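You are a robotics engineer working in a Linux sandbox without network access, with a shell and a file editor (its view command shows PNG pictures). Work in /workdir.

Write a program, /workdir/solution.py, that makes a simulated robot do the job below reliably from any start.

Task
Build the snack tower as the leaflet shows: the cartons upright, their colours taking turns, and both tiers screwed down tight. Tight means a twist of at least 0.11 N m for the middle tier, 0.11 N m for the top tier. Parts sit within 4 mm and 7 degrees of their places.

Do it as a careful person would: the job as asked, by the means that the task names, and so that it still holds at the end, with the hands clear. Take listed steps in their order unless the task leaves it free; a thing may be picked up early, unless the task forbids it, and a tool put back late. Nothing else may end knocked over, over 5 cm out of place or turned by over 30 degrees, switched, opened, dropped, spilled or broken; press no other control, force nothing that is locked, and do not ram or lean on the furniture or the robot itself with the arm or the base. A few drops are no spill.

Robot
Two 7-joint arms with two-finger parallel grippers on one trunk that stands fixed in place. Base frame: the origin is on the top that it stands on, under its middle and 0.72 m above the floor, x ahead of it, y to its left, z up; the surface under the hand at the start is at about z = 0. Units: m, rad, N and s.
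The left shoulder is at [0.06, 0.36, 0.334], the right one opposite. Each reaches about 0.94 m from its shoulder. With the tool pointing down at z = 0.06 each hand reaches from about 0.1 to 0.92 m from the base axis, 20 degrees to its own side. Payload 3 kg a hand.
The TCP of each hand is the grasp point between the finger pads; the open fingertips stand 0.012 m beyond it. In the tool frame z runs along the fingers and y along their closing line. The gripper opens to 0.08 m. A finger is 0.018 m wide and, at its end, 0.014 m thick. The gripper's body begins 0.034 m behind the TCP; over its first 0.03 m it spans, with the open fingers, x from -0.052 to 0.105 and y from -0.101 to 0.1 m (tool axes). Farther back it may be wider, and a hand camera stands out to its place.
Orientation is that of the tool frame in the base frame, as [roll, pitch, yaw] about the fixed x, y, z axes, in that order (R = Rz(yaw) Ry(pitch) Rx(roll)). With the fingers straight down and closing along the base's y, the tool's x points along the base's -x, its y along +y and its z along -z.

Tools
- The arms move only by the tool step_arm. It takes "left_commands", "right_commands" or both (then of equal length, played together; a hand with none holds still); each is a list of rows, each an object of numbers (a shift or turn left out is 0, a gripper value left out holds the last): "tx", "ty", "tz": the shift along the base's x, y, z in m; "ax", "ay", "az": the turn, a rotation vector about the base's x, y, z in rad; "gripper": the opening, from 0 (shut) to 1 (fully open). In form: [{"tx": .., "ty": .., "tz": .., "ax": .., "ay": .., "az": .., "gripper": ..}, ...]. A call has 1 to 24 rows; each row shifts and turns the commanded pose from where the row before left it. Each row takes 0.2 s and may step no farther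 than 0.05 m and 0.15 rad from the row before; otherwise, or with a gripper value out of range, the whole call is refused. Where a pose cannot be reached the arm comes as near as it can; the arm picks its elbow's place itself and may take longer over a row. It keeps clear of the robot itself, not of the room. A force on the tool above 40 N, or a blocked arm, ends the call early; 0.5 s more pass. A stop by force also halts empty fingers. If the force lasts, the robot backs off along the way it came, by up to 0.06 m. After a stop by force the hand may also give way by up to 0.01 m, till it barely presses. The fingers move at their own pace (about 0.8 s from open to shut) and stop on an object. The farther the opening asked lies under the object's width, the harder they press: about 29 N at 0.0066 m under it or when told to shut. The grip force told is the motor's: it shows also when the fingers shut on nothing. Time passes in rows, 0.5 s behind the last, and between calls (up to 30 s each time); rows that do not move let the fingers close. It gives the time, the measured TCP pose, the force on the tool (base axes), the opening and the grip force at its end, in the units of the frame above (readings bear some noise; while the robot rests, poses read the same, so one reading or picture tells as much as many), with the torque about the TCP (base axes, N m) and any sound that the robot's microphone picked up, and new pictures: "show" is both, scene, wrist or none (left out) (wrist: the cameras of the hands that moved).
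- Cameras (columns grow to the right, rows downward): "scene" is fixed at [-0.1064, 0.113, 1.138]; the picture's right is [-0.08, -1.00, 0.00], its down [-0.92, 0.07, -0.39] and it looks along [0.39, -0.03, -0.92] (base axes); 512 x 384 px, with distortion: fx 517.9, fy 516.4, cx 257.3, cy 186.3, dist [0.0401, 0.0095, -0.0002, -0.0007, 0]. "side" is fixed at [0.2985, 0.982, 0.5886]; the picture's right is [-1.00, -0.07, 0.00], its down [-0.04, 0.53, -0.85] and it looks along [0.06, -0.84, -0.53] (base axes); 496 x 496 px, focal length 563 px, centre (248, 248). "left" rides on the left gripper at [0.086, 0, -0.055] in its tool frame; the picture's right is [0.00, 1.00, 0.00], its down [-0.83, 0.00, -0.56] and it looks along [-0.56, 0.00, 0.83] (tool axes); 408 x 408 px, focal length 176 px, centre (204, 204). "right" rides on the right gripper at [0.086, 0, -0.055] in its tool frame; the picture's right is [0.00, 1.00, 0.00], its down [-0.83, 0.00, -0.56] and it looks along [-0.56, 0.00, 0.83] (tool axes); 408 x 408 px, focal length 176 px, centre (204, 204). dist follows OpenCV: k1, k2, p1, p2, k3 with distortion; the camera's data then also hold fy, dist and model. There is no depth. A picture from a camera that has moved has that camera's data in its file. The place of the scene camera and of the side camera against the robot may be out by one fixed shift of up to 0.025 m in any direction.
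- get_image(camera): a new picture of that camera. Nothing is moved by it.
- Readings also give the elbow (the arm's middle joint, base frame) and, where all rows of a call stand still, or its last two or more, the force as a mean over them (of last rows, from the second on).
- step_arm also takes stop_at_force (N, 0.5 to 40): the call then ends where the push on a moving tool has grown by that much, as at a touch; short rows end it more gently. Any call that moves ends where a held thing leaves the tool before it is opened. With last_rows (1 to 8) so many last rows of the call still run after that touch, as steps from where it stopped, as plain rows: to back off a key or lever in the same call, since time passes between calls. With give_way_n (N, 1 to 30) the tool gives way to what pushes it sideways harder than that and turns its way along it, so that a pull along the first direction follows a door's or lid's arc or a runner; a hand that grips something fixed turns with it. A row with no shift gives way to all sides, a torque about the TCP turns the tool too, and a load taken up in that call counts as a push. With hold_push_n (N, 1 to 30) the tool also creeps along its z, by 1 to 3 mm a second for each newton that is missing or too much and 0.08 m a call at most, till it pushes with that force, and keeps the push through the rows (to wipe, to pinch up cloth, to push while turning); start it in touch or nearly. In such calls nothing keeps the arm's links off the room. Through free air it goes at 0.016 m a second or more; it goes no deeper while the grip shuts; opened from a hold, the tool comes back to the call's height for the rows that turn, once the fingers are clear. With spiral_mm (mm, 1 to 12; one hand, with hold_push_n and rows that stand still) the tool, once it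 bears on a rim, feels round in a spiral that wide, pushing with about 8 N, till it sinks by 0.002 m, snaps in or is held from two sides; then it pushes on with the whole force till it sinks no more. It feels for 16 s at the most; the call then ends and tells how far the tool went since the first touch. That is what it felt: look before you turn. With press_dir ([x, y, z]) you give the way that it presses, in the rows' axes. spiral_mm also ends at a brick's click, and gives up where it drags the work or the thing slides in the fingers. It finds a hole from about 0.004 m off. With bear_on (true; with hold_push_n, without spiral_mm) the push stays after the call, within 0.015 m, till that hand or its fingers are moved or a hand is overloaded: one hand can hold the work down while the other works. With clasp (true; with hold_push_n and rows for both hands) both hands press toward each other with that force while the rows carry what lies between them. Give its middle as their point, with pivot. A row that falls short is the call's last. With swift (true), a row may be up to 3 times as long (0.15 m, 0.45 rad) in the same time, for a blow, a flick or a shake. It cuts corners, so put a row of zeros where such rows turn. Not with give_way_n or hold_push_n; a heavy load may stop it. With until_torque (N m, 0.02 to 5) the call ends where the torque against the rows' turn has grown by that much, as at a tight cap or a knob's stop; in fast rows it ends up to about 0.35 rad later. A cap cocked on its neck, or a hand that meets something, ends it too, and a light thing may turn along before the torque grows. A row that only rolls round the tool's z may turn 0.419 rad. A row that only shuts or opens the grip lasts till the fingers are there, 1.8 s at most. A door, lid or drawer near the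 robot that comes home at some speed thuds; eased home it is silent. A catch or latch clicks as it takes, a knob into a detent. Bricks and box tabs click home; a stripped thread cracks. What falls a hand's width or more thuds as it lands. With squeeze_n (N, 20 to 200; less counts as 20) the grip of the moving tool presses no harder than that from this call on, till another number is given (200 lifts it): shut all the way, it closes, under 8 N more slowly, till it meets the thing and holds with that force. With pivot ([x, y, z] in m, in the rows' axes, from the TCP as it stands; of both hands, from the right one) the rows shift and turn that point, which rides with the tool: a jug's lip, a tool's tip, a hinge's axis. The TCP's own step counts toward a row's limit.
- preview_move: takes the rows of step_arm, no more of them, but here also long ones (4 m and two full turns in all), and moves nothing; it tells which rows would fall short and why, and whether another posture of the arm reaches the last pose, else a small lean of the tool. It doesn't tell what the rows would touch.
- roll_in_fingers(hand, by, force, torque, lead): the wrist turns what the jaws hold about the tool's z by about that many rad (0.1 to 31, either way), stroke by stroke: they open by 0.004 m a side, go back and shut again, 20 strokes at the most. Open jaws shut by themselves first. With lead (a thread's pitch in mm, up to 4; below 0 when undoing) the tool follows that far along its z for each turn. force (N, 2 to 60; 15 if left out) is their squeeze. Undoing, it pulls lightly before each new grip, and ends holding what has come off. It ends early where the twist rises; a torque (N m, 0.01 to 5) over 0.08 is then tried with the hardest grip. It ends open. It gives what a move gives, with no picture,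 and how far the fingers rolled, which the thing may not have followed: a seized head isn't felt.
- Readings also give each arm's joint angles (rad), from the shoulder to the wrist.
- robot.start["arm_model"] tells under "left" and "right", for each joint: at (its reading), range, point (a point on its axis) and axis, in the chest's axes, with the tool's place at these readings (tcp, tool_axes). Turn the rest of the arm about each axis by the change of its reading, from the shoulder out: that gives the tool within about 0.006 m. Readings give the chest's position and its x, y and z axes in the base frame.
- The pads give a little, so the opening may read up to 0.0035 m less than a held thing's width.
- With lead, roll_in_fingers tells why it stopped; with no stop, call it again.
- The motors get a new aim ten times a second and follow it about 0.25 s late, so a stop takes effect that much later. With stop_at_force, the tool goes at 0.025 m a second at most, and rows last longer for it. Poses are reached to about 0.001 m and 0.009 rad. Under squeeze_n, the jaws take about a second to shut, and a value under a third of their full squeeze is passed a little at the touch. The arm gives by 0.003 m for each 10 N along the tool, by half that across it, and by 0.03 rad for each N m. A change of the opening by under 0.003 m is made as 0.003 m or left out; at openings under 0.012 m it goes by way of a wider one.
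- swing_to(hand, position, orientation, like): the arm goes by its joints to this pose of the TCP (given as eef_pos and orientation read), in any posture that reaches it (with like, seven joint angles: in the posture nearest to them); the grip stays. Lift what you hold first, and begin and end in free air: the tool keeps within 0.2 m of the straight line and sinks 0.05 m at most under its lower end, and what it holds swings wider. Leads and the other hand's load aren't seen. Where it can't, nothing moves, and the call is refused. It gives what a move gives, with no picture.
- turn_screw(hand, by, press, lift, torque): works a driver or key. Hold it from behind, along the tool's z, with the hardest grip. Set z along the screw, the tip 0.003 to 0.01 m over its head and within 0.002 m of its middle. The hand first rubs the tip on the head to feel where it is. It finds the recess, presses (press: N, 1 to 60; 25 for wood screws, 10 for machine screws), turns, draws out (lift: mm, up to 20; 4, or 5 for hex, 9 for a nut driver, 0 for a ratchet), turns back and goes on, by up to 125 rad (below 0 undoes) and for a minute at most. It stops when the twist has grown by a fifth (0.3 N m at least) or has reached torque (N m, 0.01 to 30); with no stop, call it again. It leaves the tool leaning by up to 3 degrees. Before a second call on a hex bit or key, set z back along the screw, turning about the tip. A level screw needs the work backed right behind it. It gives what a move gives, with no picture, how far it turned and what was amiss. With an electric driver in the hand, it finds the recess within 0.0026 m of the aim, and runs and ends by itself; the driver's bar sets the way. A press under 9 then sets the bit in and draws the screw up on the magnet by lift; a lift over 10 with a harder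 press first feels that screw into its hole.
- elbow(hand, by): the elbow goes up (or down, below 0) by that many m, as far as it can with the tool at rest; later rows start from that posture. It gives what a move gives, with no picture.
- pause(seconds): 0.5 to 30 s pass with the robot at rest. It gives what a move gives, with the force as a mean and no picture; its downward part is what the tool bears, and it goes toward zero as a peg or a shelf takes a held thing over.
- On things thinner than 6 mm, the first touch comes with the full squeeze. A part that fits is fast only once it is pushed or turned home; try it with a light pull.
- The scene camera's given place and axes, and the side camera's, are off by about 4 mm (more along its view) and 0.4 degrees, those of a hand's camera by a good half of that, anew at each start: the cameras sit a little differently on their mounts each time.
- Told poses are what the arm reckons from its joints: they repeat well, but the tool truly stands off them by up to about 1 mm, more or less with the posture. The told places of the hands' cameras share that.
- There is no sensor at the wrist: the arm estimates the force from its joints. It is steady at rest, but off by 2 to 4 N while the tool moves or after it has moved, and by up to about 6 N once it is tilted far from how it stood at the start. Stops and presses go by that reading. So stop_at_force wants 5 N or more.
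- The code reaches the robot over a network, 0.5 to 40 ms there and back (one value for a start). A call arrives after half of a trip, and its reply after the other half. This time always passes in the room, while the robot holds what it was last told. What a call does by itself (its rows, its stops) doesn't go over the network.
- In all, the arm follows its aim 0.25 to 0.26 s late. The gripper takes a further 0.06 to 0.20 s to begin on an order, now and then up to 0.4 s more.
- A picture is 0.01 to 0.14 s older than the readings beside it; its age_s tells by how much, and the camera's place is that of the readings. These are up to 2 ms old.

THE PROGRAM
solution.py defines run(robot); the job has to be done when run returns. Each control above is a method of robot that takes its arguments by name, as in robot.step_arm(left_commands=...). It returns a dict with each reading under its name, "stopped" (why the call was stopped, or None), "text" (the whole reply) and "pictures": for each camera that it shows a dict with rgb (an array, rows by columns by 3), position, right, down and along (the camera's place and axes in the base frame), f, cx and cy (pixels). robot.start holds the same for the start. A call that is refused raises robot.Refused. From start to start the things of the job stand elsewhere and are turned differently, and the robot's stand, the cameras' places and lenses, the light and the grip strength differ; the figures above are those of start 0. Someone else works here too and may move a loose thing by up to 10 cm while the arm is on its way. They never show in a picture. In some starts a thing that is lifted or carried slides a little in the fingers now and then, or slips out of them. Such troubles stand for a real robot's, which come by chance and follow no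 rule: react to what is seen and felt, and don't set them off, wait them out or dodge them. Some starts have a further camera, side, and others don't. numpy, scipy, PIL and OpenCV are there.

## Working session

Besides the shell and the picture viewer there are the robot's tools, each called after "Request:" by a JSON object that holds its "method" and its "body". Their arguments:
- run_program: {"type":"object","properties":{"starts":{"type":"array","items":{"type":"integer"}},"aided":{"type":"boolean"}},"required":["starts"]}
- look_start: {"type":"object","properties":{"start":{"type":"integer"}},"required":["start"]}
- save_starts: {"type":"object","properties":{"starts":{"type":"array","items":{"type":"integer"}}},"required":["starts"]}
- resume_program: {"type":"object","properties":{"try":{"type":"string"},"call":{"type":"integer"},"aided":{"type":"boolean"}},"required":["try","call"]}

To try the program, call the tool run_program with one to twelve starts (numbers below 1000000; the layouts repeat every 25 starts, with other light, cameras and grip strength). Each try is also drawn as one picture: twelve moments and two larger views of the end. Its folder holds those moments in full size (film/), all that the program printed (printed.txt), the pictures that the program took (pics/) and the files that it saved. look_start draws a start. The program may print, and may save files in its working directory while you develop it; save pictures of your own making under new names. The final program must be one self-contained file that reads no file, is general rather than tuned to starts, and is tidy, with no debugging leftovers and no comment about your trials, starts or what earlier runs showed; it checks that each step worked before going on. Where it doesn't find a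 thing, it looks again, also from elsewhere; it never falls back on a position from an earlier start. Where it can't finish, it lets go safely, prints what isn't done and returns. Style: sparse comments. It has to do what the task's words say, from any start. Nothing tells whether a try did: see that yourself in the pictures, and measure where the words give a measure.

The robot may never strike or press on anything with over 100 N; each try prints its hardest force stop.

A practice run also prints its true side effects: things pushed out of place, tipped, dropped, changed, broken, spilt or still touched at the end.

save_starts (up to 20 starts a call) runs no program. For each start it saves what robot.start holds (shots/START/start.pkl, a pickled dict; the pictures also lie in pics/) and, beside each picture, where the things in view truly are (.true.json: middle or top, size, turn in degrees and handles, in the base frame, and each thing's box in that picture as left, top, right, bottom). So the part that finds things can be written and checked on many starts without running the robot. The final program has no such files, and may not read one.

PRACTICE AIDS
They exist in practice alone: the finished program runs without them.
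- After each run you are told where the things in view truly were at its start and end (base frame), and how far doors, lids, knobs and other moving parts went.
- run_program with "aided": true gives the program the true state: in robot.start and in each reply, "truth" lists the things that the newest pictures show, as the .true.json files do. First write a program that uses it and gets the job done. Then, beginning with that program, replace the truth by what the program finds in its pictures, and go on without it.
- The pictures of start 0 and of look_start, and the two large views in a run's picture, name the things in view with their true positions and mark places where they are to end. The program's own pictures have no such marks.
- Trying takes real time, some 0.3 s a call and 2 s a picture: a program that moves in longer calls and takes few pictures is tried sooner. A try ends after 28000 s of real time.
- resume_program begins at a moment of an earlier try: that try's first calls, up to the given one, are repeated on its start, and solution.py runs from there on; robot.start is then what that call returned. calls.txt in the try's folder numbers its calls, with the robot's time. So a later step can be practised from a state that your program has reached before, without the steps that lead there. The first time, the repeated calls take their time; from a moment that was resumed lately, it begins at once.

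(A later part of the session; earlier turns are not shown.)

```bash
cd /workdir && cat src/s2_models.py src/s6_plan.py
```

```text
# ---------------------------------------------------------------- shapes

# A sample of a crease between faces a and b, or of a round side of that radius about the tangent.
EDGE = np.dtype([('p', float, 3), ('tangent', float, 3), ('radius', float), ('a', float, 3), ('b', float, 3),
                 ('owner', int)])


def sphere_points(n):
    z = (np.arange(n) + 0.5) / n * 2 - 1
    angle = np.arange(n) * 2.399963
    return np.stack([np.sqrt(1 - z * z) * np.cos(angle), np.sqrt(1 - z * z) * np.sin(angle), z], 1)


def edge_samples(solids, step):
    found = []

    def add(p, tangent, radius=0.0, a=(0, 0, 0), b=(0, 0, 0)):
        e = np.zeros(len(p), EDGE)
        R = axes(s['T']).T
        e['p'], e['tangent'], e['a'], e['b'] = apply(s['T'], p), tangent @ R, a @ R, b @ R
        e['radius'], e['owner'] = radius, owner
        found.append(e)

    def spread(half):
        n = int(2 * half / step + 0.3)
        return ((np.arange(n) + 1) / (n + 1) * 2 - 1)[:, None] * half

    eye = np.eye(3)
    for owner, s in enumerate(solids):
        half = s['half']
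        if not s['paint']:
            continue
        if not half.any():
            add(np.zeros((48, 3)), sphere_points(48), s['grow'])
        elif s['round']:
            ring = rz(np.linspace(0, 2 * np.pi, max(12, int(6 * half[0] / step + 0.3)), endpoint=False))
            out, along = ring[:, :3, 0], ring[:, :3, 1]
            for sign in (-1, 1):
                add(out * half[0] + sign * half[2] * UP, along, a=out, b=sign * UP)
                add(spread(half[2]) * UP, sign * UP, half[0])
        else:
            for i, u, v in itertools.product(range(3), (-1, 1), (-1, 1)):
                a, b = u * eye[(i + 1) % 3], v * eye[(i + 2) % 3]
                add(spread(half[i]) * eye[i] + (a + b) * half, eye[i], a=a, b=b)
    return np.concatenate(found)


class Shape:
    def __init__(self, *solids, step=0.003):
        self.solids = join(*solids)
        self.edges = edge_samples(self.solids, step)
        self.radius = norm(self.edges['p']).max() + self.solids['grow'].max()


def around(n):
    return rz(np.arange(n) * 2 * np.pi / n)


def hand_solids(width):
    finger = join(block((-0.009, 0.009), (0, 0.0145), (-0.006, 0.012)),
                  box(at(0, 0.0155, -0.015) @ rx(0.62), (0.021, 0.011, 0.022)),
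                  block((-0.0105, 0.0105), (0.003, 0.0265), (-0.036, -0.022)))
    return join(moved(finger, at(y=width / 2)), moved(finger, rz(np.pi) @ at(y=width / 2)),
                block((-0.021, 0.021), (-0.102, 0.102), (-0.11, -0.034)),
                block((-0.053, 0.075), (-0.018, 0.018), (-0.1, -0.047)),
                block((0.068, 0.106), (-0.022, 0.022), (-0.09, -0.046)),
                block((-0.025, 0.025), (-0.095, 0.095), (-0.145, -0.11)),
                drum(0.05, -0.16, -0.09))


def finger_shape(width, frame):
    lines = np.array([[8.7, 13.5, 9.9, 8.8, 10.0, 10.0], [8.9, 14.4, -4.2, 8.9, 14.3, 8.1],
                      [8.9, 9.0, 8.1, 9.0, 9.3, -3.9], [7.0, 8.2, -5.5, -7.2, 8.6, -5.3],
                      [10.3, 24.5, -21.5, 8.8, 16.6, -7.0], [10.1, 24.9, -32.2, 10.2, 25.1, -23.4],
                      [-9.1, 8.7, -6.9, -10.9, 15.8, -19.1]]).reshape(-1, 2, 3) / 1000 + (0, width / 2, 0)
    lines = apply(frame, np.concatenate([lines[:, ::-1], lines * (1, -1, 1)]))
    shape = Shape(ball((0, 0, -1), 0.001, 'white'))
    shape.edges = np.zeros(len(lines) * 7, EDGE)
    shape.edges['p'] = np.linspace(lines[:, 0], lines[:, 1], 7, axis=1).reshape(-1, 3)
    shape.edges['tangent'] = np.repeat(unit(lines[:, 1] - lines[:, 0]), 7, 0)
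    return shape


def hoop_shape():
    shape = Shape(drum(HOOP_RADIUS + 0.0013, 0, HOOP_HEIGHT, 'purple'), step=0.006)
    outer = shape.edges[shape.edges['radius'] == 0]
    inner = outer.copy()
    inner['p'] -= 0.0026 * outer['a']
    inner['a'] *= -1
    shape.edges = np.concatenate([outer, inner])
    shape.edges['owner'] = np.round(np.arctan2(shape.edges['p'][:, 1], shape.edges['p'][:, 0]) / (15 * DEG)) % 24
    shape.solids = join(box(around(24) @ at(HOOP_RADIUS - 0.0003, 0, HOOP_HEIGHT / 2), (0.002, 0.021, HOOP_HEIGHT), 'purple'),
                        block((-0.024, 0.024), (-0.095, -0.080), (0, HOOP_HEIGHT), 'purple'))
    return shape


def squashed(shape, grasp, share):
    """A soft shape pressed to a share of its size along the closing line of a grasp."""
    out, press = copy.deepcopy(shape), grasp @ np.diag([1, share, 1, 1]) @ inv(grasp)
    out.edges['p'], out.solids['T'][:, :3, 3] = apply(press, shape.edges['p']), apply(press, pos(shape.solids['T']))
    return out


BIG, SMALL = np.array([0.048, 0.022, 0.088]), np.array([0.038, 0.017, 0.056])
CARTONS = {'red': BIG, 'teal': BIG, 'pink': SMALL, 'yellow': SMALL}
BASE_POCKETS = around(6) @ at(0, 0.061, 0.020)
MIDDLE_POCKETS = around(4) @ at(0, 0.048, 0.0045)
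POCKET_DEPTH, HOLE_DEPTH = 0.012, 0.020
BASE_SEAT, MIDDLE_SEAT, SCREW = 0.112, 0.066, 0.012
HOLES = around(3) @ at(0, 0.0135, 0.035)
HOOP_RADIUS, HOOP_HEIGHT = 0.080, 0.022
HEAD, STICK = 0.0107, 0.0655
BOARD = 0.008

SHAPES = {name: Shape(box(at(), size, name)) for name, size in CARTONS.items()}
SHAPES['base'] = Shape(drum(0.097, 0.001, 0.018, 'yellow'), drum(0.093, 0, 0.020),
                       box(BASE_POCKETS @ at(z=0.0055), (0.0548, 0.0283, 0.011), 'brown'),
                       drum(0.016, 0.020, BASE_SEAT, 'beige'), drum(0.004, BASE_SEAT, BASE_SEAT + SCREW))
SHAPES['middle'] = Shape(drum(0.072, 0.0035, 0.0045, 'beige'), drum(0.066, 0, 0.004),
                         box(MIDDLE_POCKETS @ at(z=0.0059), (0.0451, 0.024, 0.0118), 'brown'),
                         drum(0.0147, 0.0045, 0.065, 'beige'), drum(0.004, 0.065, MIDDLE_SEAT + SCREW))
SHAPES['top'] = Shape(drum(0.056, 0.0035, 0.0045, 'beige'), drum(0.050, 0, 0.004), drum(0.020, 0.0045, 0.035, 'beige'),
                      drum(0.0023, -0.0014, -0.0013, 'brown', HOLES))
SHAPES['lollipop'] = Shape(ball((0, 0, 0), HEAD, 'orange'), drum(0.0072, -0.014, -0.004), drum(0.0045, -0.024, -0.014),
                           drum(0.0018, 0.0012 - STICK, -0.022, 'white'), step=0.002)
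SHAPES['holder'] = Shape(box(at(z=0.01), (0.0237, 0.14, 0.02), 'plain'),
                         drum(0.0026, 0.0186, 0.0187, 'brown', at(y=np.array([-0.057, 0, 0.057]))))
SHAPES['hoop'] = hoop_shape()
SHAPES['carton board'] = Shape(box(at(z=BOARD / 2), (0.22, 0.29, BOARD), 'wood'), step=0.012)
SHAPES['parts board'] = Shape(box(at(z=BOARD / 2), (0.30, 0.33, BOARD), 'wood'), step=0.012)
SHAPES['side table'] = Shape(block((-0.2, 0.2), (0, 0.5), (-0.001, 0), 'wood'), step=0.012)
SHAPES['side table'].edges = SHAPES['side table'].edges[SHAPES['side table'].edges['p'][:, 1] < 0.001]
SHAPES['leaflet'] = Shape(block((0, 0.02), (-0.21, 0.21), (-0.001, 0), 'paper'),
                          box(ry(-60 * DEG) @ at(0.15, 0, -0.001), (0.30, 0.42, 0.002), 'paper'), step=0.01)
TABLE_WIDTH = 1.218


# ---------------------------------------------------------------- grasps

# The tool's pose in a thing's frame, the width between the pads, and how poor a hold it is.
GRASP = np.dtype([('T', float, (4, 4)), ('width', float), ('cost', float)])
FROM_PAD = DOWN @ at(z=-0.003)
PAD_POINTS = np.stack(mesh(np.linspace(-0.0075, 0.0075, 6), [0], np.linspace(-0.0045, 0.0105, 6)), 1)


def grasp_rows(kind, T, width, cost):
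    rows = np.zeros(len(T), GRASP)
    rows['T'], rows['width'], rows['cost'] = T, width, cost
    rows = rows[rows['cost'] < 4]
    return rows[clearance(moved(hand_solids(width)[6:], rows['T']), SHAPES[kind].solids) > 0.007]


def carton_grasps(kind):
    found = []
    for frame in (np.eye(4), rz(np.pi / 2), rx(np.pi / 2), rx(-np.pi / 2)):
        half = np.abs(CARTONS[kind] @ axes(frame)) / 2
        if half[1] > 0.03:
            continue
        spots = [h - np.array([0.011, 0.006] if h > 0.015 else [0.006, 0.002]) for h in half[::2]]
        x, z, pitch = mesh(*[np.r_[0, s, -s] for s in spots], np.arange(-180, 180, 10) * DEG)
        local = at(x, 0, z) @ ry(pitch) @ FROM_PAD
        bearing = np.clip((half - np.abs(apply(local, PAD_POINTS))).min(2) / 0.003 + 0.5, 0, 1).mean(1)
        T = frame @ local
        found.append(grasp_rows(kind, T, 2 * half[1], 2 * (1 - bearing) + 9 * (bearing < 0.5) + 15 * np.abs(x)))
    return np.concatenate(found)


def post_grasps(kind, width, heights):
    z, pitch = mesh(heights, np.arange(-50, 51, 10) * DEG)
    return grasp_rows(kind, at(z=z) @ ry(pitch) @ FROM_PAD, width, np.abs(pitch) + 50 * (z - heights[0]))


def hoop_grasps():
    yaw, pitch, flip = mesh(np.arange(-150, 151, 15) * DEG, np.arange(-30, 31, 15) * DEG, [0, np.pi])
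    T = rz(yaw) @ at(0, HOOP_RADIUS, HOOP_HEIGHT - 0.002) @ ry(pitch) @ rz(flip) @ FROM_PAD
    return grasp_rows('hoop', T, 0.002, 2 * np.abs(pitch) + 1.5 * np.abs(np.cos(3 * yaw)))


def lollipop_grasps(T):
    yaw, pitch, high = mesh(np.arange(0, 360, 5) * DEG, np.arange(-60, 61, 10) * DEG, [0.003, 0.0055])
    rise = 0.009 * (np.cos(pitch) + np.abs(np.sin(pitch))) - HEAD + high
    G = inv(T) @ at(*pos(T)) @ at(z=rise) @ rz(yaw) @ ry(pitch) @ FROM_PAD
    skew = np.abs(G[:, 2, 1])
    return grasp_rows('lollipop', G, 2 * HEAD, 5 * skew ** 2 + 9 * (skew > 0.48) + (rise / 0.0055) ** 2)


def pusher_poses(thing, way, ground):
    """Shut fingers behind a thing, in the form of grasps."""
    leans = np.array([0, 20, -20, 40, -40]) * DEG
    yaw, pitch, roll, high, behind = mesh(np.arange(4) * np.pi / 2, leans, leans, [0.004, 0.0115], [0.014, 0.02, 0.028])
    T = at(*pos(thing.T)) @ way @ at(-extent(thing.solids[:1], way[None, None, :3, 0])[0, 0] - behind)
    T = T @ rz(yaw) @ ry(pitch) @ rx(roll) @ DOWN @ at(z=-0.008)
    corners = np.stack(mesh([-0.009, 0.009], [-0.0145, 0.0145], [0.012]), 1)
    T = raised(T, ground + high - apply(T, corners)[..., 2].min(1))
    touching = clearance(moved(hand_solids(0)[:6], T), thing.solids) < 0.003
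    cost = 30 * behind + 60 * high + 0.5 * (np.abs(pitch) + np.abs(roll)) + 9 * touching
    return grasp_rows(thing.kind, inv(thing.T) @ T, -2 * PUSH_PLAY[0], cost)


PUSH_PLAY = (0.004,)
GRASPS = {kind: carton_grasps(kind) for kind in CARTONS}
GRASPS.update(middle=post_grasps('middle', 0.03, [0.051]), top=post_grasps('top', 0.04, [0.023, 0.028]), hoop=hoop_grasps())


def alike(kind, poses):
    """Poses together with all those in which the thing looks the same."""
    count = {'hoop': 1, 'middle': 12, 'top': 12, 'lollipop': 24}.get(kind, 2)
    return (poses[..., None, :, :] @ around(count)).reshape(-1, 4, 4)


# ---------------------------------------------------------------- planning

HOVER = 0.09
SHUT_HAND = join(hand_solids(0)[:6], grown(hand_solids(0)[6:], 0.003))


def hand_at(T, width):
    """The hand's solids, with some room to spare round its body, for poses and openings."""
    solids = moved(SHUT_HAND, T)
    spread = (T[..., :3, 1] * np.asarray(width)[..., None] / 2)[..., None, :]
    solids['T'][..., :3, :3, 3] += spread
    solids['T'][..., 3:6, :3, 3] -= spread
    return solids


def room_solids(left_edge):
    return join(block((-1, 1), (-1.5, 1.5), (-0.2, 0)), block((0.705, 1), (-1.5, 1.5), (0, 1.5)), POLE,
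                block((-1, 1), (left_edge + 0.015, 1.5), (0, 0.1)), block((-1, 1), (-1.5, left_edge - TABLE_WIDTH), (0, 1.5)))


class Space:
    """What one arm has to keep clear of."""

    def __init__(self, hand, solids, other_q=PARKED):
        self.hand = hand
        self.solids = join(solids, FOOT[OTHER[hand]], grown(arm_solids(OTHER[hand], other_q[None], SHUT_HAND)[0], 0.02))

    def room(self, q, carried, limit=0.02):
        arm = arm_solids(self.hand, q, carried)
        arm['grow'][:, :len(LINK_BALLS)] += 0.006
        return np.minimum(clearance(arm[:, 8:], self.solids, limit),
                          clearance(arm[:, FIRST_FOREARM_BALL:], FOOT[self.hand], limit))

    def line(self, q, goal, carried):
        """The posture after a straight move to a pose, if the arm can make it without a touch."""
        path = follow(self.hand, q, goal)
        return path[-1] if path is not None and self.room(path[1:], carried, 0.002).min() > 0.0005 else None

    def swings(self, a, b, carried, least):
        q = np.linspace(a, b, int(np.abs((b - a) * [1, 1, 1, 1, 0.5, 0.5, 0.3]).max() / 0.04) + 3)
        return self.room(q[1:-1], carried, least + 0.001).min() >= least

    def hover(self, q, carried):
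        """A posture above this one that a single swing joins to it, or None."""
        T = tool_at(self.hand, q)
        for goal in (raised(T, HOVER), raised(T, HOVER / 3) @ at(z=-HOVER)):
            above = eased(self.hand, q, goal)
            if self.swings(q, above, carried, 0.002) and self.room(above[None], carried)[0] > 0.008:
                return above
        return None

    def route(self, start, end, carried):
        """Postures to swing through from one to another, or None."""
        least = min(0.02, self.room(np.array([start, end]), carried, 0.03).min() - 0.003)
        if self.swings(start, end, carried, least):
            return [end]
        vias = [[eased(self.hand, q, raised(tool_at(self.hand, q), by)) for by in (0.06, 0.14, 0.24)]
                + [np.r_[q[0], READY[1:6], q[6]], np.r_[q[0], PARKED[1:4], q[4:]]] for q in (start, (start + end) / 2, end)]
        ways = [[start] + [q for q in way if q is not None] + [end] for way in itertools.product(*[[None] + v for v in vias])]
        ways.sort(key=lambda way: (np.abs(np.diff(way, axis=0)).max(1) + 0.5).sum() + 4 * tool_at(self.hand, np.array(way))[:, 2, 3].max())
        for margin in (least, min(least, 0.004)):
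            known = {}
            for way in ways:
                for a, b in zip(way, way[1:]):
                    if (id(a), id(b)) not in known:
                        known[id(a), id(b)] = self.swings(a, b, carried, margin)
                    if not known[id(a), id(b)]:
                        break
                else:
                    return way[1:]
        return None


class Visit:
    """A hand at a thing: the thing's pose, the grasp, the play beside each pad and the arm's postures."""

    def __init__(self, hand, kind, T, grasp, play):
        self.hand, self.kind, self.T, self.grasp, self.opening = hand, kind, T, grasp, grasp['width'] + 2 * play
        self.tool, self.load = T @ grasp['T'], moved(SHAPES[kind].solids, inv(grasp['T']))
        self.lift = 0.04 if kind == 'lollipop' and lean(T) < 0.3 else 0.026
        backs = np.arange(0.015, 0.051, 0.005)
        free = clearance(moved(block((-0.01, 0.01), (-0.03, 0.03), (-0.03, 0.012)), at(z=-backs)), self.load) > 0.004
        self.back = at(z=-backs[free.argmax() if free.any() else -1])
        self.q = self.empty_hover = self.laden_hover = self.cost = None

    def reach(self, space):
        """Looks for a posture from which the arm can leave, both with the thing and without."""
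        T, fingers = self.tool, hand_at(np.eye(4), self.opening)
        options = postures(self.hand, T)[:30]
        options = options[space.room(options, fingers[6:], 0.003) > 0.001] if len(options) else options
        for _ in range(3):
            if not len(options):
                break
            self.q, options = options[0], options[np.abs(options - options[0]).max(1) > 0.4]
            ends = space.line(self.q, T @ self.back, fingers), space.line(self.q, raised(T, self.lift), fingers)
            if ends[0] is not None and ends[1] is not None:
                self.empty_hover, self.laden_hover = space.hover(ends[0], fingers), space.hover(ends[1], join(fingers, self.load))
                if self.empty_hover is not None and self.laden_hover is not None:
                    return True
        return False


class Station:
    """The costs of holding a thing at some poses, by hand, pose and grasp; checked only as far as needed."""

    def __init__(self, kind, grasps, poses, solids, plays, costs, mishaps):
        self.kind, self.grasps, self.poses, self.plays = kind, grasps, poses, plays
        self.solids = join(solids, *FOOT.values())
        self.spaces = [Space(hand, solids) for hand in HANDS]
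        along = apply(placed(poses, 0), grasps['T'][:, :3, 2])
        tilt = np.arccos(np.clip(-along[..., 2], -1, 1))
        wrist = apply(poses, pos(grasps['T'])) - FLANGE[2, 3] * along
        reach = np.array([norm(wrist - pos(SHOULDER[hand])) for hand in HANDS])
        self.cost = 0.6 * tilt ** 2 + 6 * (reach - 0.48) ** 2 + 8 * np.maximum(0.32 - reach, 0) + costs
        for hand, tool in mishaps:
            away = norm(wrist - pos(tool @ inv(FLANGE))) + norm(apply(poses, pos(grasps['T'] @ MOUNT)) - pos(tool @ MOUNT))
            self.cost[HANDS.index(hand)] += np.exp(-(away / 0.1) ** 2)
        self.cost[(tilt > 95 * DEG) | (reach < 0.16) | (reach > 0.79)] = np.inf
        self.play, self.visits = np.zeros(tilt.shape), {}
        self.best = self.cost.min(1)

    def fit_hand(self, p, g):
        tools, width = self.poses[p] @ self.grasps['T'][g], self.grasps['width'][g]
        room = np.zeros((len(self.plays), len(p)))
        for k, play in enumerate(self.plays):
            wanted = room[k - 1] >= self.plays[k - 1] if k else np.ones(len(p), bool)
            room[k, wanted] = clearance(hand_at(tools[wanted], width[wanted] + 2 * play), self.solids, min(play, 0.005))
        self.play[p, g], room = np.array(self.plays)[room.argmax(0)], room.max(0)
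        self.cost[:, p, g] += np.where(room < 0.0008, np.inf, 2 * (np.maximum(0.004 - room, 0) / 0.003) ** 2)
        self.best[:, np.unique(g)] = self.cost[:, :, np.unique(g)].min(1)

    def fit_arm(self, h, p, g):
        visit = self.visits[h, p, g] = Visit(HANDS[h], self.kind, self.poses[p], self.grasps[g], self.play[p, g])
        self.cost[h, p, g] += max(awkwardness(visit.q) - 1, 0) if visit.reach(self.spaces[h]) else np.inf
        visit.cost, self.best[h, g] = self.cost[h, p, g], self.cost[h, :, g].min()

    def settled(self, h, g, elsewhere):
        """Checks the most promising visit with this hand and grasp a step further; gives it once it has passed."""
        p = self.cost[h, :, g].argmin()
        if not self.play[p, g]:
            near = np.union1d(np.argsort((self.best + elsewhere).min(0))[:300], [g])
            total = np.where(self.play[:, near] > 0, np.inf, (self.cost[:, :, near] + elsewhere[:, None, near]).min(0))
            total[p, near == g] = -1
            order = np.argsort(total, axis=None)[:min(300, np.isfinite(total).sum())]
            self.fit_hand(order // len(near), near[order % len(near)])
            return None
        if (h, p, g) not in self.visits:
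            self.fit_arm(h, p, g)
        return self.visits[h, p, g] if np.isfinite(self.cost[h, p, g]) else None

    def ban(self, T):
        self.cost[:, (np.abs(self.poses[:, :3, 2:] - T[:3, 2:]) < 0.001).all((1, 2))] = np.inf
        self.best = self.cost.min(1)


class InHand:
    """Stands in for the station of a thing that is held already, and for the visit there."""
    cost = 0.0

    def __init__(self, hand, grasps):
        self.grasps, self.best = grasps, np.where(np.array(HANDS)[:, None] == hand, np.zeros(len(grasps)), np.inf)

    def settled(self, *_):
        return self


Move = namedtuple('Move', 'thing start end cost purpose', defaults=['aside'])


def best_move(thing, source, target, most=np.inf):
    """The cheapest pair of visits that takes a thing from one station to another."""
    move = None
    for count in range(1000):
        total = source.best + target.best + source.grasps['cost']
        h, g = np.unravel_index(total.argmin(), total.shape)
        if not total[h, g] < (move.cost - 0.01 * count if move else most):
            break
        start = source.settled(h, g, target.best + source.grasps['cost'])
        end = start and target.settled(h, g, source.best + source.grasps['cost'])
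        if end and (cost := start.cost + end.cost + source.grasps['cost'][g]) < (move.cost if move else most):
            move = Move(thing, start, end, cost)
    return move


def best_outlook(solids, carried, points, weights, views):
    """A hand and posture whose camera shows most of some weighted points, from sides not yet taken."""
    def shown(cameras):
        local = apply(inv(cameras), points)
        x, y, z = np.moveaxis(local, -1, 0)
        return (np.abs(x) < z) & (-z < y) & (y < 0.2 * z) & (norm(local) < 0.38)

    earlier = [(unit(pos(view.T) - points), shown(view.T)) for view in views]
    weights = weights * 0.4 ** sum(seen for _, seen in earlier)
    centre = points[(np.exp(-(norm(points[:, None] - points) / 0.12) ** 2) @ weights * weights).argmax()]
    yaw, tilt = mesh(np.arange(0, 360, 45) * DEG, np.array([-15, 10, 35]) * DEG)
    options = []
    for eye in centre + np.vstack([0.24 * UP, 0.21 * UP + 0.13 * around(8)[:, :3, 0], 0.19 * UP + 0.21 * around(8)[:, :3, 0]]):
        enter, leave = ray_spans(eye, points - eye, solids)
        gains = weights * ~((enter < leave) & (leave > 0) & (enter < 0.8)).any(1)
        for direction, seen in earlier:
            gains = gains * np.where(seen, np.clip(norm(unit(eye - points) - direction) / 0.6, 0, 1), 1)
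        tools = at(*eye) @ rz(yaw) @ ry(tilt) @ DOWN @ at(*-pos(MOUNT))
        gains = shown(tools @ MOUNT) @ (gains / norm(points - eye)) * np.cos(tilt)
        options += [(gain * liking, hand, T) for gain, T in zip(gains, tools) for hand, liking in zip(carried, (1, 0.6))]
    spaces = {hand: Space(hand, solids) for hand in carried}
    for _, hand, T in sorted(options, key=lambda option: -option[0]):
        q = postures(hand, T)[:1]
        if len(q) and awkwardness(q[0]) < 1.2 and spaces[hand].room(q, carried[hand], 0.04)[0] > 0.03:
            return hand, q[0]
    return None
```

```bash
cd /workdir && cat hooks.py build.py mkexp.py lg.sh ed.py && ls runs
```

```text
# ---- development hooks
import os as _os, time as _time, pickle as _pickle, traceback as _tb
np.set_printoptions(precision=4, suppress=True, linewidth=200)
_f = open('out.txt', 'w'); _J = []; _N = [0, 0]; _T0 = _time.time()
def _log(*a):
    _f.write(' '.join(map(str, a)) + '\n'); _f.flush()
def _mm(v): return '(' + ' '.join(f'{x*1000:.1f}' for x in v[:3]) + ('|' + ' '.join(f'{x/DEG:.1f}' for x in v[3:]) if len(v) > 3 else '') + ')'
def _centre(t): return apply(t.T, np.array([{'base': (0, 0, .062), 'middle': (0, 0, .039), 'top': (0, 0, .0175), 'hoop': (0, -.0066, .011), 'lollipop': (0, 0, -.0275)}.get(t.kind, (0, 0, 0))], float))[0]
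def _err(t):
    c = [g for g in (_J[0].arms.reading.get('truth') or []) if t.kind in g['name'] and 'centre' in g]
    if not c: return ''
    g = min(c, key=lambda g: norm(_centre(t) - g['centre'])); return f"err{_mm(_centre(t) - g['centre'])} tilt {lean(t.T)/DEG:.1f}/{g.get('tilt')}"
def _wrap(cls, name, before=None, after=None):
    old = getattr(cls, name)
    def new(self, *a, **k):
        t0 = _time.process_time(); m = before(self, *a, **k) if before else None
        r = old(self, *a, **k)
        if after: after(self, r, m, _time.process_time() - t0, *a, **k)
        return r
    setattr(cls, name, new)
def _call(self, r, m, dt, name, **k):
    _N[0] += 1; R = self.reading
    if name == 'get_image': return
    h = k.get('hand') or ('left' if 'left_commands' in k else 'right')
    if name == 'swing_to': x = f"dq {np.abs(self.q(h) - k['like']).max():.2f} e{_mm(pos(self.told(h)) - k['position'])} q{self.q(h).round(1)}"
    elif name == 'step_arm':
        rows = k[h + '_commands']; w = np.array([sum(r_.get(n, 0) for r_ in rows) for n in ('tx', 'ty', 'tz', 'ax', 'ay', 'az')])
        x = f"n{len(rows)} " + (f"g{rows[0]['gripper']*80:.1f}" if 'gripper' in rows[0] else f"by{_mm(w)}") + f" e{_mm(offset(self.told(h), nudged(m[h], w)))} F{R[h + '_ft_force']} Tz {R[h + '_torque'][2]}"
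    else: x = str(k) + str(R[h + '_torque'])
    _log(f"   {_N[0]} {R['time_s']} {name[:4]} {h[0]} {x} z{R[h+'_eef_pos'][2]*1000:.1f} w{self.width(h)*1000:.1f}", ('STOP ' + r[10:70]) if r else '')
_wrap(Arms, 'call', lambda s, *a, **k: {h: s.told(h) for h in HANDS}, _call)
def _pic(self, r, m, dt, hand):
    _N[1] += 1; r[1].n = _N[1]
    _pickle.dump(dict(pic=r[0], hand=hand, state={k: v for k, v in self.reading.items() if k != 'pictures'}, blockers=r[1].blockers, skew=self.skew[hand]), open(f'v{_N[1]}.pkl', 'wb'))
_wrap(Arms, 'picture', None, _pic)
def _snap(tag):
    j = _J[0]
    _pickle.dump(dict(things=[dict({k: v for k, v in vars(t).items() if k not in ('views', 'shape')}, views=[v.n for v in t.views], held=t is j.held) for t in j.scene.things], skew=j.arms.skew, hold=j.hold, grasp=j.grasp, hand=j.hand, mishaps=j.scene.mishaps, q={h: j.arms.q(h) for h in HANDS}), open(f'{tag}.pkl', 'wb'))
def _look(self, r, m, dt, target=None):
    o = [f'  look v{r.n} {dt:.1f}s']
    if self.held: o.append(f"hold q{self.held.quality:.2f} {_mm(offset(self.hold @ self.grasp['T'], np.eye(4)))} {_err(self.held)};")
    if target: o.append(f"{target.kind} q{target.quality:.2f} d{_mm(offset(target.T, m))} {_err(target)};")
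    o += [f'DOUBT {t.kind}{pos(t.T).round(2)}' for t in self.scene.things if t.doubted]
    _log(*o); _snap(f's{r.n}')
_wrap(Job, 'look', lambda s, target=None: target and target.T, _look)
def _mv(m): return 'None' if not m else f"{m.purpose} {m.thing.kind}{pos(m.thing.T).round(3)} lean {lean(m.thing.T)/DEG:.0f} -> {pos(m.end.T).round(3)} lean {lean(m.end.T)/DEG:.0f} {m.end.hand} cost {m.cost:.1f} w{m.end.grasp['width']*1000:.0f} tilt " + (f"{180-lean(m.start.tool)/DEG:.0f}/" if not isinstance(m.start, InHand) else '') + f"{180-lean(m.end.tool)/DEG:.0f}"
_wrap(Scene, 'next_move', None, lambda s, r, m, dt: _log('MOVE', _mv(r), f'[{dt:.1f}s] real {_time.time()-_T0:.0f}'))
_wrap(Job, 'plan_put', None, lambda s, r, m, dt, *a, **k: _log(' PUT', _mv(r), f'[{dt:.1f}s]'))
_wrap(Scene, 'find_missing', lambda s, *a, **k: list(s.things), lambda s, r, m, dt, *a, **k: (_log(f' FOUND [{dt:.1f}s]', *[f'{t.kind}{pos(t.T).round(2)} q{t.quality:.2f}' + ' seated' * t.seated for t in s.things if t not in m], 'missing', s.missing()), _snap(f'f{_N[1]}')))
_wrap(Scene, 'try_seat', lambda s, t: t.T, lambda s, r, m, dt, t: t.seated and _log(' SEATED', t.kind, _mm(offset(m, t.T))))
_adv = Job.advance
def _advance(self):
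    if _os.path.exists('/workdir/STOP') or _time.time() - _T0 > _LIMIT: raise RuntimeError('dev time limit')
    try: return _adv(self)
    except Setback as e: _log('SETBACK', e); raise
Job.advance = _advance
_wrap(Job, '__init__', lambda s, r: _J.append(s))
_run = run
def run(robot):
    try: _run(robot)
    except Exception: _log('CRASH', _tb.format_exc()); print('CRASH', _tb.format_exc()[-300:])
    _snap('end'); _log('END', [t.kind for t in _J[0].scene.tower()], f'real {_time.time()-_T0:.0f} cpu {_time.process_time():.0f}')
def _restore(robot, run, tag):
    j = Job(robot); d = _pickle.load(open(f'/workdir/runs/{run}/{tag}.pkl', 'rb'))
    for t in d['things']:
        th = Thing(t['kind'], t['T']); th.__dict__.update({k: v for k, v in t.items() if k != 'held'}); th.views = []; j.scene.things.append(th)
        if t['held']: j.held = th
    j.arms.skew, j.hold, j.settled_hold, j.grasp, j.hand = d['skew'], d['hold'], d['hold'], d['grasp'], d['hand']
    for h in HANDS: j.arms.picture(h)
    return j
def _tr(j, name): return [(t['centre'], t.get('tilt'), t.get('yaw'), t.get('foot_top_z')) for t in j.arms.reading['truth'] if name in t['name']]
import glob,sys
s=''.join(open(f).read() for f in sorted(glob.glob('/workdir/src/s[0-9]*.py')))
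if len(sys.argv)>1: s+=open('/workdir/hooks.py').read()+f'_LIMIT = {sys.argv[1]}\n'
open('/workdir/solution.py','w').write(s); compile(s,'solution.py','exec'); print(len(s.splitlines()),'lines')
import glob,sys
s=''.join(open(f).read() for f in sorted(glob.glob('/workdir/src/s[0-9]*.py')))+open('/workdir/hooks.py').read()+'_LIMIT = 3000\n'+sys.stdin.read()
open('/workdir/solution.py','w').write(s); compile(s,'solution.py','exec')
#!/bin/bash
# lg.sh run [pattern to start from] [n lines] [v]
f=runs/$1/out.txt
if [ "$4" = v ]; then sed -n "/${2:-.}/,\$p" $f | cut -c1-200 | head -${3:-60}; else sed -n "/${2:-.}/,\$p" $f | grep -v '^   ' | cut -c1-200 | head -${3:-60}; fi
import glob
def rep(a,b,n=1):
    hits=[f for f in sorted(glob.glob('/workdir/src/s*.py')) if a in open(f).read()]
    assert len(hits)==1,(a,hits)
    s=open(hits[0]).read(); assert n==0 or s.count(a)==n,(a,s.count(a))
    open(hits[0],'w').write(s.replace(a,b))
def between(a,z,b):
    hits=[f for f in sorted(glob.glob('/workdir/src/s*.py')) if a in open(f).read()]
    assert len(hits)==1,(a,hits)
    s=open(hits[0]).read(); assert s.count(a)==1; i=s.index(a); j=s.index(z,i+1) if z else len(s)
    open(hits[0],'w').write(s[:i]+b+s[j:])
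003_start0
004_start0
004_start1
004_start2
004_start3
005_start10
005_start108
005_start11
005_start22
005_start25
005_start33
005_start4
005_start5
005_start58
005_start6
005_start7
005_start9
006_start12
006_start13
006_start14
006_start15
006_start16
006_start17
006_start18
006_start19
006_start20
006_start21
006_start23
006_start8
007_start1
007_start14
007_start2
007_start8
008_start1
008_start14
008_start8
009_start14
010_start14
011_start1
011_start14
011_start8
012_start1
012_start14
012_start8
013_start14
014_start14
014_start8
015_start14
015_start8
m1
m14
m8
```

```bash
cd /workdir && sed -n '/^_LIMIT/,$p' solution.py && grep -v '^   ' runs/015_start14/out.txt | cut -c1-200 | tail -40
```

```text
_LIMIT = 3000
def _run(robot):
    j=Job(robot); j.survey(); a=j.arms; t=j.scene.of('hoop')[0]; src=j.scene.source(t); m=best_move(t,src,src)
    T=j.approach(t,m.start); h=j.hand; G=m.start.grasp['T']
    def g(w,n=0,sq=200): a.call('step_arm',**{h+'_commands':[{'gripper':w/80}]+[{}]*n},squeeze_n=sq)
    for o,w in [(o,0) for o in (8,10,12,14,16,18,20,22,24,26,30,40,50)]+[(o,w) for o in (18,9) for w in (2,2.4,2.8,3.2,3.6,4,4.5)]:
        g(o); o1=a.width(h); g(w); w0=a.width(h); a.call('pause',seconds=1); v=a.picture(h)[1]
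        r=max([fit_pose(squashed(t.shape,G,k),v.tool@inv(G),[v],join(),(4,2.5,1.5),None,spread_of(.0007,.012))[::-1]+(k,) for k in np.linspace(.68,1,17)],key=lambda r:r[0])
        _log('GRIP',o,w,'|',*['%.1f'%(x*1000) for x in (o1,w0,a.width(h))],a.reading[h+'_gripper_force'],'q %.2f k %.2f'%(r[0],r[2]))
    g(18)
 FOUND [8.8s] base[0.34 0.   0.  ] q0.80 hoop[ 0.47 -0.43  0.01] q0.81 middle[ 0.3  -0.23  0.01] q0.77 top[ 0.48 -0.2   0.01] q0.83 holder[ 0.31 -0.42  0.01] q0.78 parts board[ 0.41 -0.31 -0.  ] q0.89
 FOUND [0.0s] missing {}
  look v13 0.1s hoop q0.82 d(-0.0 -0.1 -0.2|0.0 0.0 0.0) err(0.7 0.4 0.0) tilt 0.0/0;
  look v14 0.1s hoop q0.81 d(0.1 0.1 0.1|0.0 0.0 -0.0) err(0.8 0.5 0.1) tilt 0.0/0;
GRIP 8 0 | 8.2 2.1 1.5 42.4 q 0.71 k 0.70
GRIP 10 0 | 8.9 1.9 1.5 41.8 q 0.71 k 0.72
GRIP 12 0 | 11.6 1.7 1.5 42.5 q 0.71 k 0.72
GRIP 14 0 | 13.5 1.7 1.5 41.8 q 0.72 k 0.70
GRIP 16 0 | 15.6 1.7 1.5 42.6 q 0.72 k 0.70
GRIP 18 0 | 17.5 1.7 1.5 41.9 q 0.72 k 0.70
GRIP 20 0 | 19.6 1.7 1.5 41.7 q 0.72 k 0.72
GRIP 22 0 | 21.5 1.9 1.5 41.8 q 0.67 k 0.70
GRIP 24 0 | 23.6 1.7 1.5 41.8 q 0.68 k 0.70
GRIP 26 0 | 25.5 1.7 1.5 42.0 q 0.67 k 0.70
GRIP 30 0 | 29.5 1.7 1.5 42.0 q 0.68 k 0.70
GRIP 40 0 | 39.5 2.1 1.5 41.9 q 0.69 k 0.72
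GRIP 50 0 | 50.2 1.7 1.5 41.9 q 0.71 k 0.70
GRIP 18 2 | 17.5 3.0 2.7 6.5 q 0.77 k 0.82
GRIP 18 2.4 | 17.7 3.2 2.9 6.0 q 0.77 k 0.86
GRIP 18 2.8 | 17.9 3.6 2.5 40.8 q 0.77 k 0.88
GRIP 18 3.2 | 18.1 4.0 4.0 0.1 q 0.82 k 1.00
GRIP 18 3.6 | 17.9 4.0 4.0 0.0 q 0.79 k 1.00
GRIP 18 4 | 17.9 3.6 3.6 0.0 q 0.80 k 1.00
GRIP 18 4.5 | 17.7 3.6 3.6 0.6 q 0.82 k 1.00
GRIP 9 2 | 9.3 2.3 2.5 3.4 q 0.66 k 0.72
GRIP 9 2.4 | 8.7 3.2 3.0 5.8 q 0.78 k 0.88
GRIP 9 2.8 | 9.9 3.0 2.9 4.8 q 0.79 k 0.84
GRIP 9 3.2 | 9.7 3.6 3.6 0.8 q 0.81 k 1.00
GRIP 9 3.6 | 9.3 4.4 4.4 0.1 q 0.82 k 1.00
GRIP 9 4 | 8.7 3.6 3.6 1.0 q 0.81 k 1.00
GRIP 9 4.5 | 9.3 4.6 4.6 0.2 q 0.81 k 1.00
END ['base'] real 422 cpu 16
```

```bash
cd /workdir && cat dev.py util.py && cat src/s3_vision.py
```

```text
import glob, pickle, time, sys, os
from util import save, grid
exec(''.join(open(f).read() for f in sorted(glob.glob('/workdir/src/s[0-9]*.py'))))
np.set_printoptions(precision=4,suppress=True,linewidth=170)
def tool_of(st,h):
    T=at(*st[h+'_eef_pos']); T[:3,:3]=Rotation.from_euler('xyz',st[h+'_orientation']).as_matrix(); return T
def logviews(path,cal=True):
    out=[]; L=[l for l in pickle.load(open(path+'/log.pkl','rb')) if l['cam'] in('left','right')]
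    f=path+'/skew.pkl'
    if not os.path.exists(f): pickle.dump({h:camera_skew([l['pic'] for l in L if l['cam']==h][:6],.08) for h in set(l['cam'] for l in L)},open(f,'wb'))
    sk=pickle.load(open(f,'rb'))
    for l in L:
        h=l['cam']; st=l['state']; o='left' if h=='right' else 'right'
        B=moved(grown(hand_solids(st[h+'_width'])[:6],.002),tool_of(st,h))
        if 'arm_solids' in globals(): B=join(B,arm_solids(o,np.array([st[o+'_joint angles']]),hand_solids(st[o+'_width']))[0])
        v=View(l['pic'],B,sk[h] if cal else np.eye(4)); v.hand=h; v.log=l; v.width=st[h+'_width']; v.skew=sk[h]; out.append(v)
    return out
def orthos(V,z,res=.002,x=(.8,0),y=(.8,-.85)):
    X,Y=np.meshgrid(np.arange(x[0],x[1],-res),np.arange(y[0],y[1],-res),indexing='ij'); P=np.stack([X,Y,X*0+z],-1); A=[]
    for v in V:
        px,d=v.project(P); im=lookup(v.rgb,px); im[~v.shows(px)|((px[...,1]>245)&(np.abs(px[...,0]-204)>60))|(d<.05)]=np.nan; A.append(im)
    A=np.sort(np.array(A),0); n=(~np.isnan(A)).sum(0)
    return np.nan_to_num(np.take_along_axis(A,(n//2)[None].clip(0,len(V)-1),0)[0]).clip(0,255).astype(np.uint8)
def overlay(v,items,k=3,crop=None,others=None,size=None):
    im=cv2.resize(np.clip(v.rgb,0,255).astype(np.uint8),None,fx=k,fy=k,interpolation=cv2.INTER_CUBIC); P=[]
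    for sh,T in items:
        e=open_edges(v,sh,T,join() if others is None else others,most=2000)
        for p,pl in zip(e['pixel'],e['plain']):
            cv2.circle(im,tuple(np.round(((p+.5)*k-.5)*8).astype(int)),5 if k<3 else 8,(0,160,255) if pl else (0,255,0),-1,cv2.LINE_AA,3); P.append(p)
    if crop and P:
        P=np.array(P); c=(P.min(0)+P.max(0))/2; r=np.ptp(P,axis=0).max()/2+crop
        a=np.maximum((c-r)*k,0).astype(int); b=((c+r)*k).astype(int); im=im[a[1]:b[1],a[0]:b[0]]
    if size: s=size/max(im.shape[:2]); im=cv2.resize(im,None,fx=s,fy=s,interpolation=cv2.INTER_AREA if s<1 else cv2.INTER_LINEAR)
    return im
def backp(v,u,w,z):
    d=axes(v.T)@np.r_[(np.array([u,w])-v.centre)/v.f,1]; o=pos(v.T); return o+d*(z-o[2])/d[2]
def tri(*obs):
    A=np.zeros((3,3));b=np.zeros(3)
    for v,u,w in obs:
        d=unit(axes(v.T)@np.r_[(np.array([u,w])-v.centre)/v.f,1]); M=np.eye(3)-np.outer(d,d); A+=M; b+=M@pos(v.T)
    return np.linalg.solve(A,b)
SURVEYS={**{s:f'runs/004_start{s}' for s in range(4)},**{s:f'runs/005_start{s}' for s in(4,5,6,7,9,10,11)},**{s:f'runs/006_start{s}' for s in(8,12,13,14,15,16,17,18,19,20,21,23)}}
def rv(run,n):
    d=pickle.load(open(f'/workdir/runs/{run}/v{n}.pkl','rb')); v=View(d['pic'],d['blockers'],d['skew']); v.n=n; v.state=d['state']; v.hand=d['hand']; return v
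def rs(run,tag):
    d=pickle.load(open(f'/workdir/runs/{run}/{tag if isinstance(tag,str) else "s%d"%tag}.pkl','rb')); sc=Scene(); sc.mishaps=d['mishaps']; C={}; sc.held=None
    for t in d['things']:
        th=Thing.__new__(Thing); th.__dict__.update(t); th.shape=SHAPES[t['kind']]
        for n in t['views']:
            if n not in C: C[n]=rv(run,n); C[n].T=C[n].tool@MOUNT@d['skew'][C[n].hand]
        th.views=[C[n] for n in t['views']]; sc.things.append(th)
        if t['held']: sc.held=th
    sc.d=d; return sc
def show(run,ns,name='a',k=2,size=None,c=3,marks=True):
    ims=[]
    for n in ns:
        v=rv(run,n); sc=rs(run,n) if os.path.exists(f'/workdir/runs/{run}/s{n}.pkl') else Scene()
        ims.append(overlay(v,[(t.shape,t.T) for t in sc.things if t.shape.radius<.15 and (marks is True or t.kind in marks)],k,others=sc.solids() if sc.things else None,size=size))
    save(name,grid(ims,min(c,len(ims))))
import pickle, json, numpy as np, cv2, glob
def load(s): return pickle.load(open(f'/workdir/shots/{s}/start.pkl','rb'))
def truth(s):
    out={}
    for f in sorted(glob.glob(f'/workdir/shots/{s}/pics/*.true.json')):
        for t in json.load(open(f))['things']:
            out[(t['name'],tuple(t.get('centre',t.get('top',[]))))]=t
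    return list(out.values())
def save(n,im,k=1):
    if k!=1: im=cv2.resize(im,None,fx=k,fy=k,interpolation=cv2.INTER_CUBIC)
    cv2.imwrite('/workdir/v/'+n+'.png',im[...,::-1] if im.ndim==3 else im)
def grid(ims,c):
    h=max(i.shape[0] for i in ims); w=max(i.shape[1] for i in ims)
    r=-(-len(ims)//c); o=np.zeros((r*h,c*w,3),np.uint8)
    for k,i in enumerate(ims):
        if i.ndim==2: i=np.dstack([i]*3)
        o[k//c*h:k//c*h+i.shape[0],k%c*w:k%c*w+i.shape[1]]=i
    return o
def camR(p): return np.array([p['right'],p['down'],p['along']],float).T
def back(p,u,v,z=0):
    d=camR(p)@np.array([(u-p['cx'])/p['f'],(v-p['cy'])/p.get('fy',p['f']),1]); o=np.array(p['position'])
    return o+d*(z-o[2])/d[2]
def proj(p,X):
    c=(np.asarray(X)-p['position'])@camR(p); x=c[...,0]/c[...,2]; y=c[...,1]/c[...,2]
    if 'dist' in p:
        r=x*x+y*y; k=1+p['dist'][0]*r+p['dist'][1]*r*r; x=x*k;y=y*k
    uv=np.stack([x*p['f']+p['cx'],y*p.get('fy',p['f'])+p['cy']],-1)
    uv[c[...,2]<=0]=-1e4
    return uv
def ortho(p,z=0,res=0.004):
    x,y=np.meshgrid(np.arange(1.0,-0.2,-res),np.arange(1.0,-1.1,-res),indexing='ij')
    uv=proj(p,np.stack([x,y,0*x+z],-1)).astype(np.float32)
    return cv2.remap(p['rgb'],uv[...,0]-.5,uv[...,1]-.5,cv2.INTER_LINEAR)


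# ---------------------------------------------------------------- measuring in pictures

# Weights on log red, green and blue whose sum is higher on a paint than beside it.
TONES = {'red': (2.4, -2.0, -0.4), 'teal': (-2.4, 1.6, 0.8), 'pink': (1.2, -3.6, 2.4), 'yellow': (0, 2.6, -2.4),
         'purple': (0, -3.0, 3.0), 'orange': (3.2, -2.4, -0.8), 'brown': (0, -3.0, 0), 'beige': (-0.4, 0, 3.6),
         'white': (0, 0, 2.6), 'wood': (4.0, 0, -3.0), 'paper': (1.5, 1.5, 0), 'plain': (0, 0, 0)}
BODY_ROW = 342
MOUNT = at(0.0856, 0, -0.0546) @ ry(-34.22 * DEG) @ rz(np.pi / 2)


def lookup(image, pixels):
    flat = pixels.reshape(-1, 2).astype(np.float32)
    padded = np.resize(flat, (-(-len(flat) // 512), 512, 2))
    values = cv2.remap(image, padded, None, cv2.INTER_LINEAR, borderMode=cv2.BORDER_CONSTANT)
    return values.reshape((-1,) + image.shape[2:])[:len(flat)].reshape(pixels.shape[:-1] + image.shape[2:])


class View:
    """A hand camera's picture, with what of the robot stood in its way."""

    def __init__(self, picture, blockers, skew=np.eye(4)):
        rgb = np.asarray(picture['rgb'], np.float32)
        pale = (np.ptp(rgb, axis=2) < 0.16 * rgb.max(2)) & (rgb.max(2) < 245)
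        cast = rgb[pale].mean(0) if pale.sum() > 300 else np.ones(3, np.float32)
        self.rgb = rgb * np.clip(cast.mean() / cast, 0.95, 1.05)
        told = at(*picture['position'])
        told[:3, :3] = Rotation.from_matrix(np.array([picture[k] for k in ('right', 'down', 'along')]).T).as_matrix()
        self.T, self.tool = told @ skew, told @ inv(MOUNT)
        self.f, self.centre = picture['f'], np.array([picture['cx'], picture['cy']]) - 0.5
        self.blockers, self.last_row = blockers, BODY_ROW

    def project(self, points):
        local = (points - pos(self.T)) @ axes(self.T)
        depth = np.maximum(local[..., 2], 1e-4)
        return local[..., :2] * (self.f / depth)[..., None] + self.centre, depth

    def shows(self, pixels, margin=3):
        return ((pixels > margin) & (pixels < np.array([self.rgb.shape[1] - 1, self.last_row]) - margin)).all(-1)


def open_edges(view, shape, T, others, most=160):
    """The edge samples of a posed shape that a view shows."""
    e, R, eye = shape.edges, axes(T).T, pos(view.T)
    p = apply(T, e['p'])
    facing_a, facing_b = dot(e['a'] @ R, unit(p - eye)), dot(e['b'] @ R, unit(p - eye))
    inner = (facing_a < -0.12) & (facing_b < -0.12)
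    index = np.flatnonzero((inner | (facing_a * facing_b <= 0)) & view.shows(view.project(p)[0]))
    index = index[np.linspace(0, len(index) - 1, min(len(index), most)).astype(int)]
    e, p, inner = e[index], p[index], inner[index]
    tangent = e['tangent'] @ R
    ray = p - eye - tangent * dot(p - eye, tangent)[:, None]
    normal = unit(cross(tangent, ray))
    normal[dot(normal, (e['a'] + e['b']) @ R) < 0] *= -1
    k = np.minimum(e['radius'] / np.maximum(norm(ray), 1e-6), 1)[:, None]
    normal = normal * np.sqrt(1 - k * k) - k * unit(ray)
    p = p + normal * e['radius'][:, None]
    pixel, depth = view.project(p)

    sight = unit(pos(T) - eye)
    others = join(others, view.blockers)
    others = others[norm(cross(pos(others['T']) - eye, sight)) < norm(others['half']) + others['grow'] + shape.radius]
    solids = join(moved(shape.solids, T), others)
    enter, leave = ray_spans(eye, p + normal * 0.0002 - eye, solids)
    hit = (enter < leave) & (leave > 0)
    hit[np.arange(len(e)), e['owner']] = False
    paint = shape.solids['paint'][e['owner']]
    behind = np.where(hit, enter, 9).argmin(1)
    alike = hit.any(1) & (solids['paint'][behind] == paint)
    clear = ~(hit & (enter < 1 - 0.002 / depth[:, None])).any(1) & view.shows(pixel) & (k[:, 0] < 0.9)
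    flat = (normal @ axes(view.T))[:, :2]
    found = dict(index=index, p=p, normal=normal, pixel=pixel, across=unit(flat), paint=paint, rim=~inner,
                 plain=inner | alike | (paint == 'plain'), gain=view.f / depth / np.maximum(norm(flat), 1e-6))
    return {name: value[clear] for name, value in found.items()}


def match_edges(view, e, window):
    """How many pixels outward of each sample the picture's edge lies, and how clear it is."""
    if not len(e['p']):
        return np.zeros(0), np.zeros(0)
    steps = np.arange(-np.ceil(window) - 2, np.ceil(window) + 2.1, 0.5)
    line = e['pixel'][:, None] + steps[:, None] * e['across'][:, None]
    beside = (e['across'][:, ::-1] * (0.7, -0.7))[:, None]
    strip = np.clip(np.stack([line - beside, line, line + beside]), 0, view.rgb.shape[1] - 1)
    rgb = lookup(view.rgb, strip).mean(0)
    logs = np.log(rgb + 10)
    jump = logs[:, :-6] - logs[:, 6:]
    slope = norm(rgb[:, 2:-4] - rgb[:, 4:-2])
    tone = np.array([TONES[paint] for paint in e['paint']])
    strength = np.tanh(np.where(e['plain'][:, None], 2.0 * norm(jump), dot(jump, tone[:, None])))
    before, here, after = slope[:, :-2], slope[:, 1:-1], slope[:, 2:]
    steps, strength = steps[4:-4], strength[:, 1:-1] * ((here >= before) & (here > after))
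    strength = strength * (here > 0.7 * ndimage.maximum_filter1d(here * (strength > 0.2), 7, axis=1))
    best = np.arange(len(rgb)), (strength * np.exp(-0.5 * (steps / window) ** 2)).argmax(1)
    bend = np.minimum(before[best] - 2 * here[best] + after[best], -1e-6)
    shift = steps[best[1]] + 0.25 * np.clip((before[best] - after[best]) / bend, -1, 1)
    return shift, np.clip((strength[best] - 0.15) / 0.45, 0, 1)


def spread_of(shift, spin):
    return np.diag(1 / np.concatenate([np.broadcast_to(shift, 3), np.broadcast_to(spin, 3)]) ** 2)


LOOSE = spread_of(0.02, 0.4)


def fit_pose(shape, T, views, others, windows=(4, 2.5, 1.5), prior=None, weight=LOOSE):
    """Moves a pose till the shape's edges lie on those in the views; also gives the share that do."""
    prior = T if prior is None else prior
    quality, n = 0.0, 6 + len(views)
    # One more unknown for each view: how much blur and shade swell the outline.
    stiffness = np.eye(n) / 0.2 ** 2
    stiffness[:6, :6] = weight
    for window in windows:
        rows = [(np.zeros((0, n)), [], [], [], [])]
        for view, column in zip(views, np.eye(len(views))):
            e = open_edges(view, shape, T, others, most=max(90, 420 // len(views)))
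            shift, clear = match_edges(view, e, window)
            J = e['gain'][:, None] * np.hstack([e['normal'], cross(e['p'] - pos(T), e['normal'])])
            trust = clear * np.where(e['plain'], 0.5, 1) * min(1, 50 / max(len(shift), 1)) / 0.5 ** 2
            rows.append((np.hstack([J, np.outer(e['rim'], column)]), shift, trust, clear, np.where(e['plain'], 0.25, 1)))
        J, shift, trust, clear, share = (np.concatenate(column) for column in zip(*rows))
        if len(shift) < 8:
            return T, 0.0
        pull, step = np.r_[offset(prior, T), np.zeros(len(views))], np.zeros(n)
        for scale in window * np.array([1.0, 0.6, 0.45, 0.35, 0.35]):
            w = trust / (1 + ((shift - J @ step) / scale) ** 2) ** 1.5
            step = np.linalg.solve(J.T @ (J * w[:, None]) + stiffness, J.T @ (w * shift) + stiffness @ pull)
        T = nudged(T, step[:6])
        quality = float((share * clear * np.exp(-0.5 * ((shift - J @ step) / 0.8) ** 2)).sum() / (share.sum() + 4))
    return T, quality


def camera_skew(pictures, width):
    """How a hand camera sits off its told place, from where it sees its own fingers."""
    views = [View(picture, join()) for picture in pictures]
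    for view in views:
        view.T, view.last_row = MOUNT, view.rgb.shape[0]
    fingers = finger_shape(width, inv(MOUNT))
    e = open_edges(views[0], fingers, MOUNT, join())
    shifts = np.stack(mesh(*[np.arange(-0.009, 0.0091, 0.001)] * 3), 1)
    pixels = views[0].project(e['p'] + shifts[:, None])[0]
    tone = np.log(np.median([view.rgb[..., 2] for view in views], 0) + 10)
    steps = np.tanh(2 * (lookup(tone, pixels - 1.5 * e['across']) - lookup(tone, pixels + 1.5 * e['across'])))
    T = at(*shifts[steps.sum(1).argmax()]) @ MOUNT
    T, quality = fit_pose(fingers, T, views, join(), (2.5, 1.5, 1), MOUNT, spread_of(0.003, 0.0012))
    return inv(T) @ MOUNT if quality > 0.3 else np.eye(4)


def camera_twist(things, views):
    """The turn of a hand camera about its TCP, which the fingers can't show, that makes its views agree."""
    H, g = np.eye(3) / 0.004 ** 2, np.zeros(3)
    for thing in things:
        others = join(*[other.solids for other in things if other is not thing])
        A, b = np.zeros((9, 9)), np.zeros(9)
        for view in views:
            e = open_edges(view, thing.shape, thing.T, others, 60)
            shift, clear = match_edges(view, e, 2)
            twist = -cross(e['p'] - pos(view.tool), e['normal']) @ axes(view.tool)
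            J = e['gain'][:, None] * np.hstack([e['normal'], cross(e['p'] - pos(thing.T), e['normal']), twist])
            w = 2 * clear / (1 + shift ** 2) ** 1.5
            A, b = A + J.T @ (J * w[:, None]), b + J.T @ (w * shift)
        K = A[6:, :6] @ inv(A[:6, :6] + LOOSE)
        H, g = H + A[6:, 6:] - K @ A[:6, 6:], g + b[6:] - K @ b[:6]
    return nudged(np.eye(4), np.r_[0, 0, 0, np.linalg.solve(H, g)])
```

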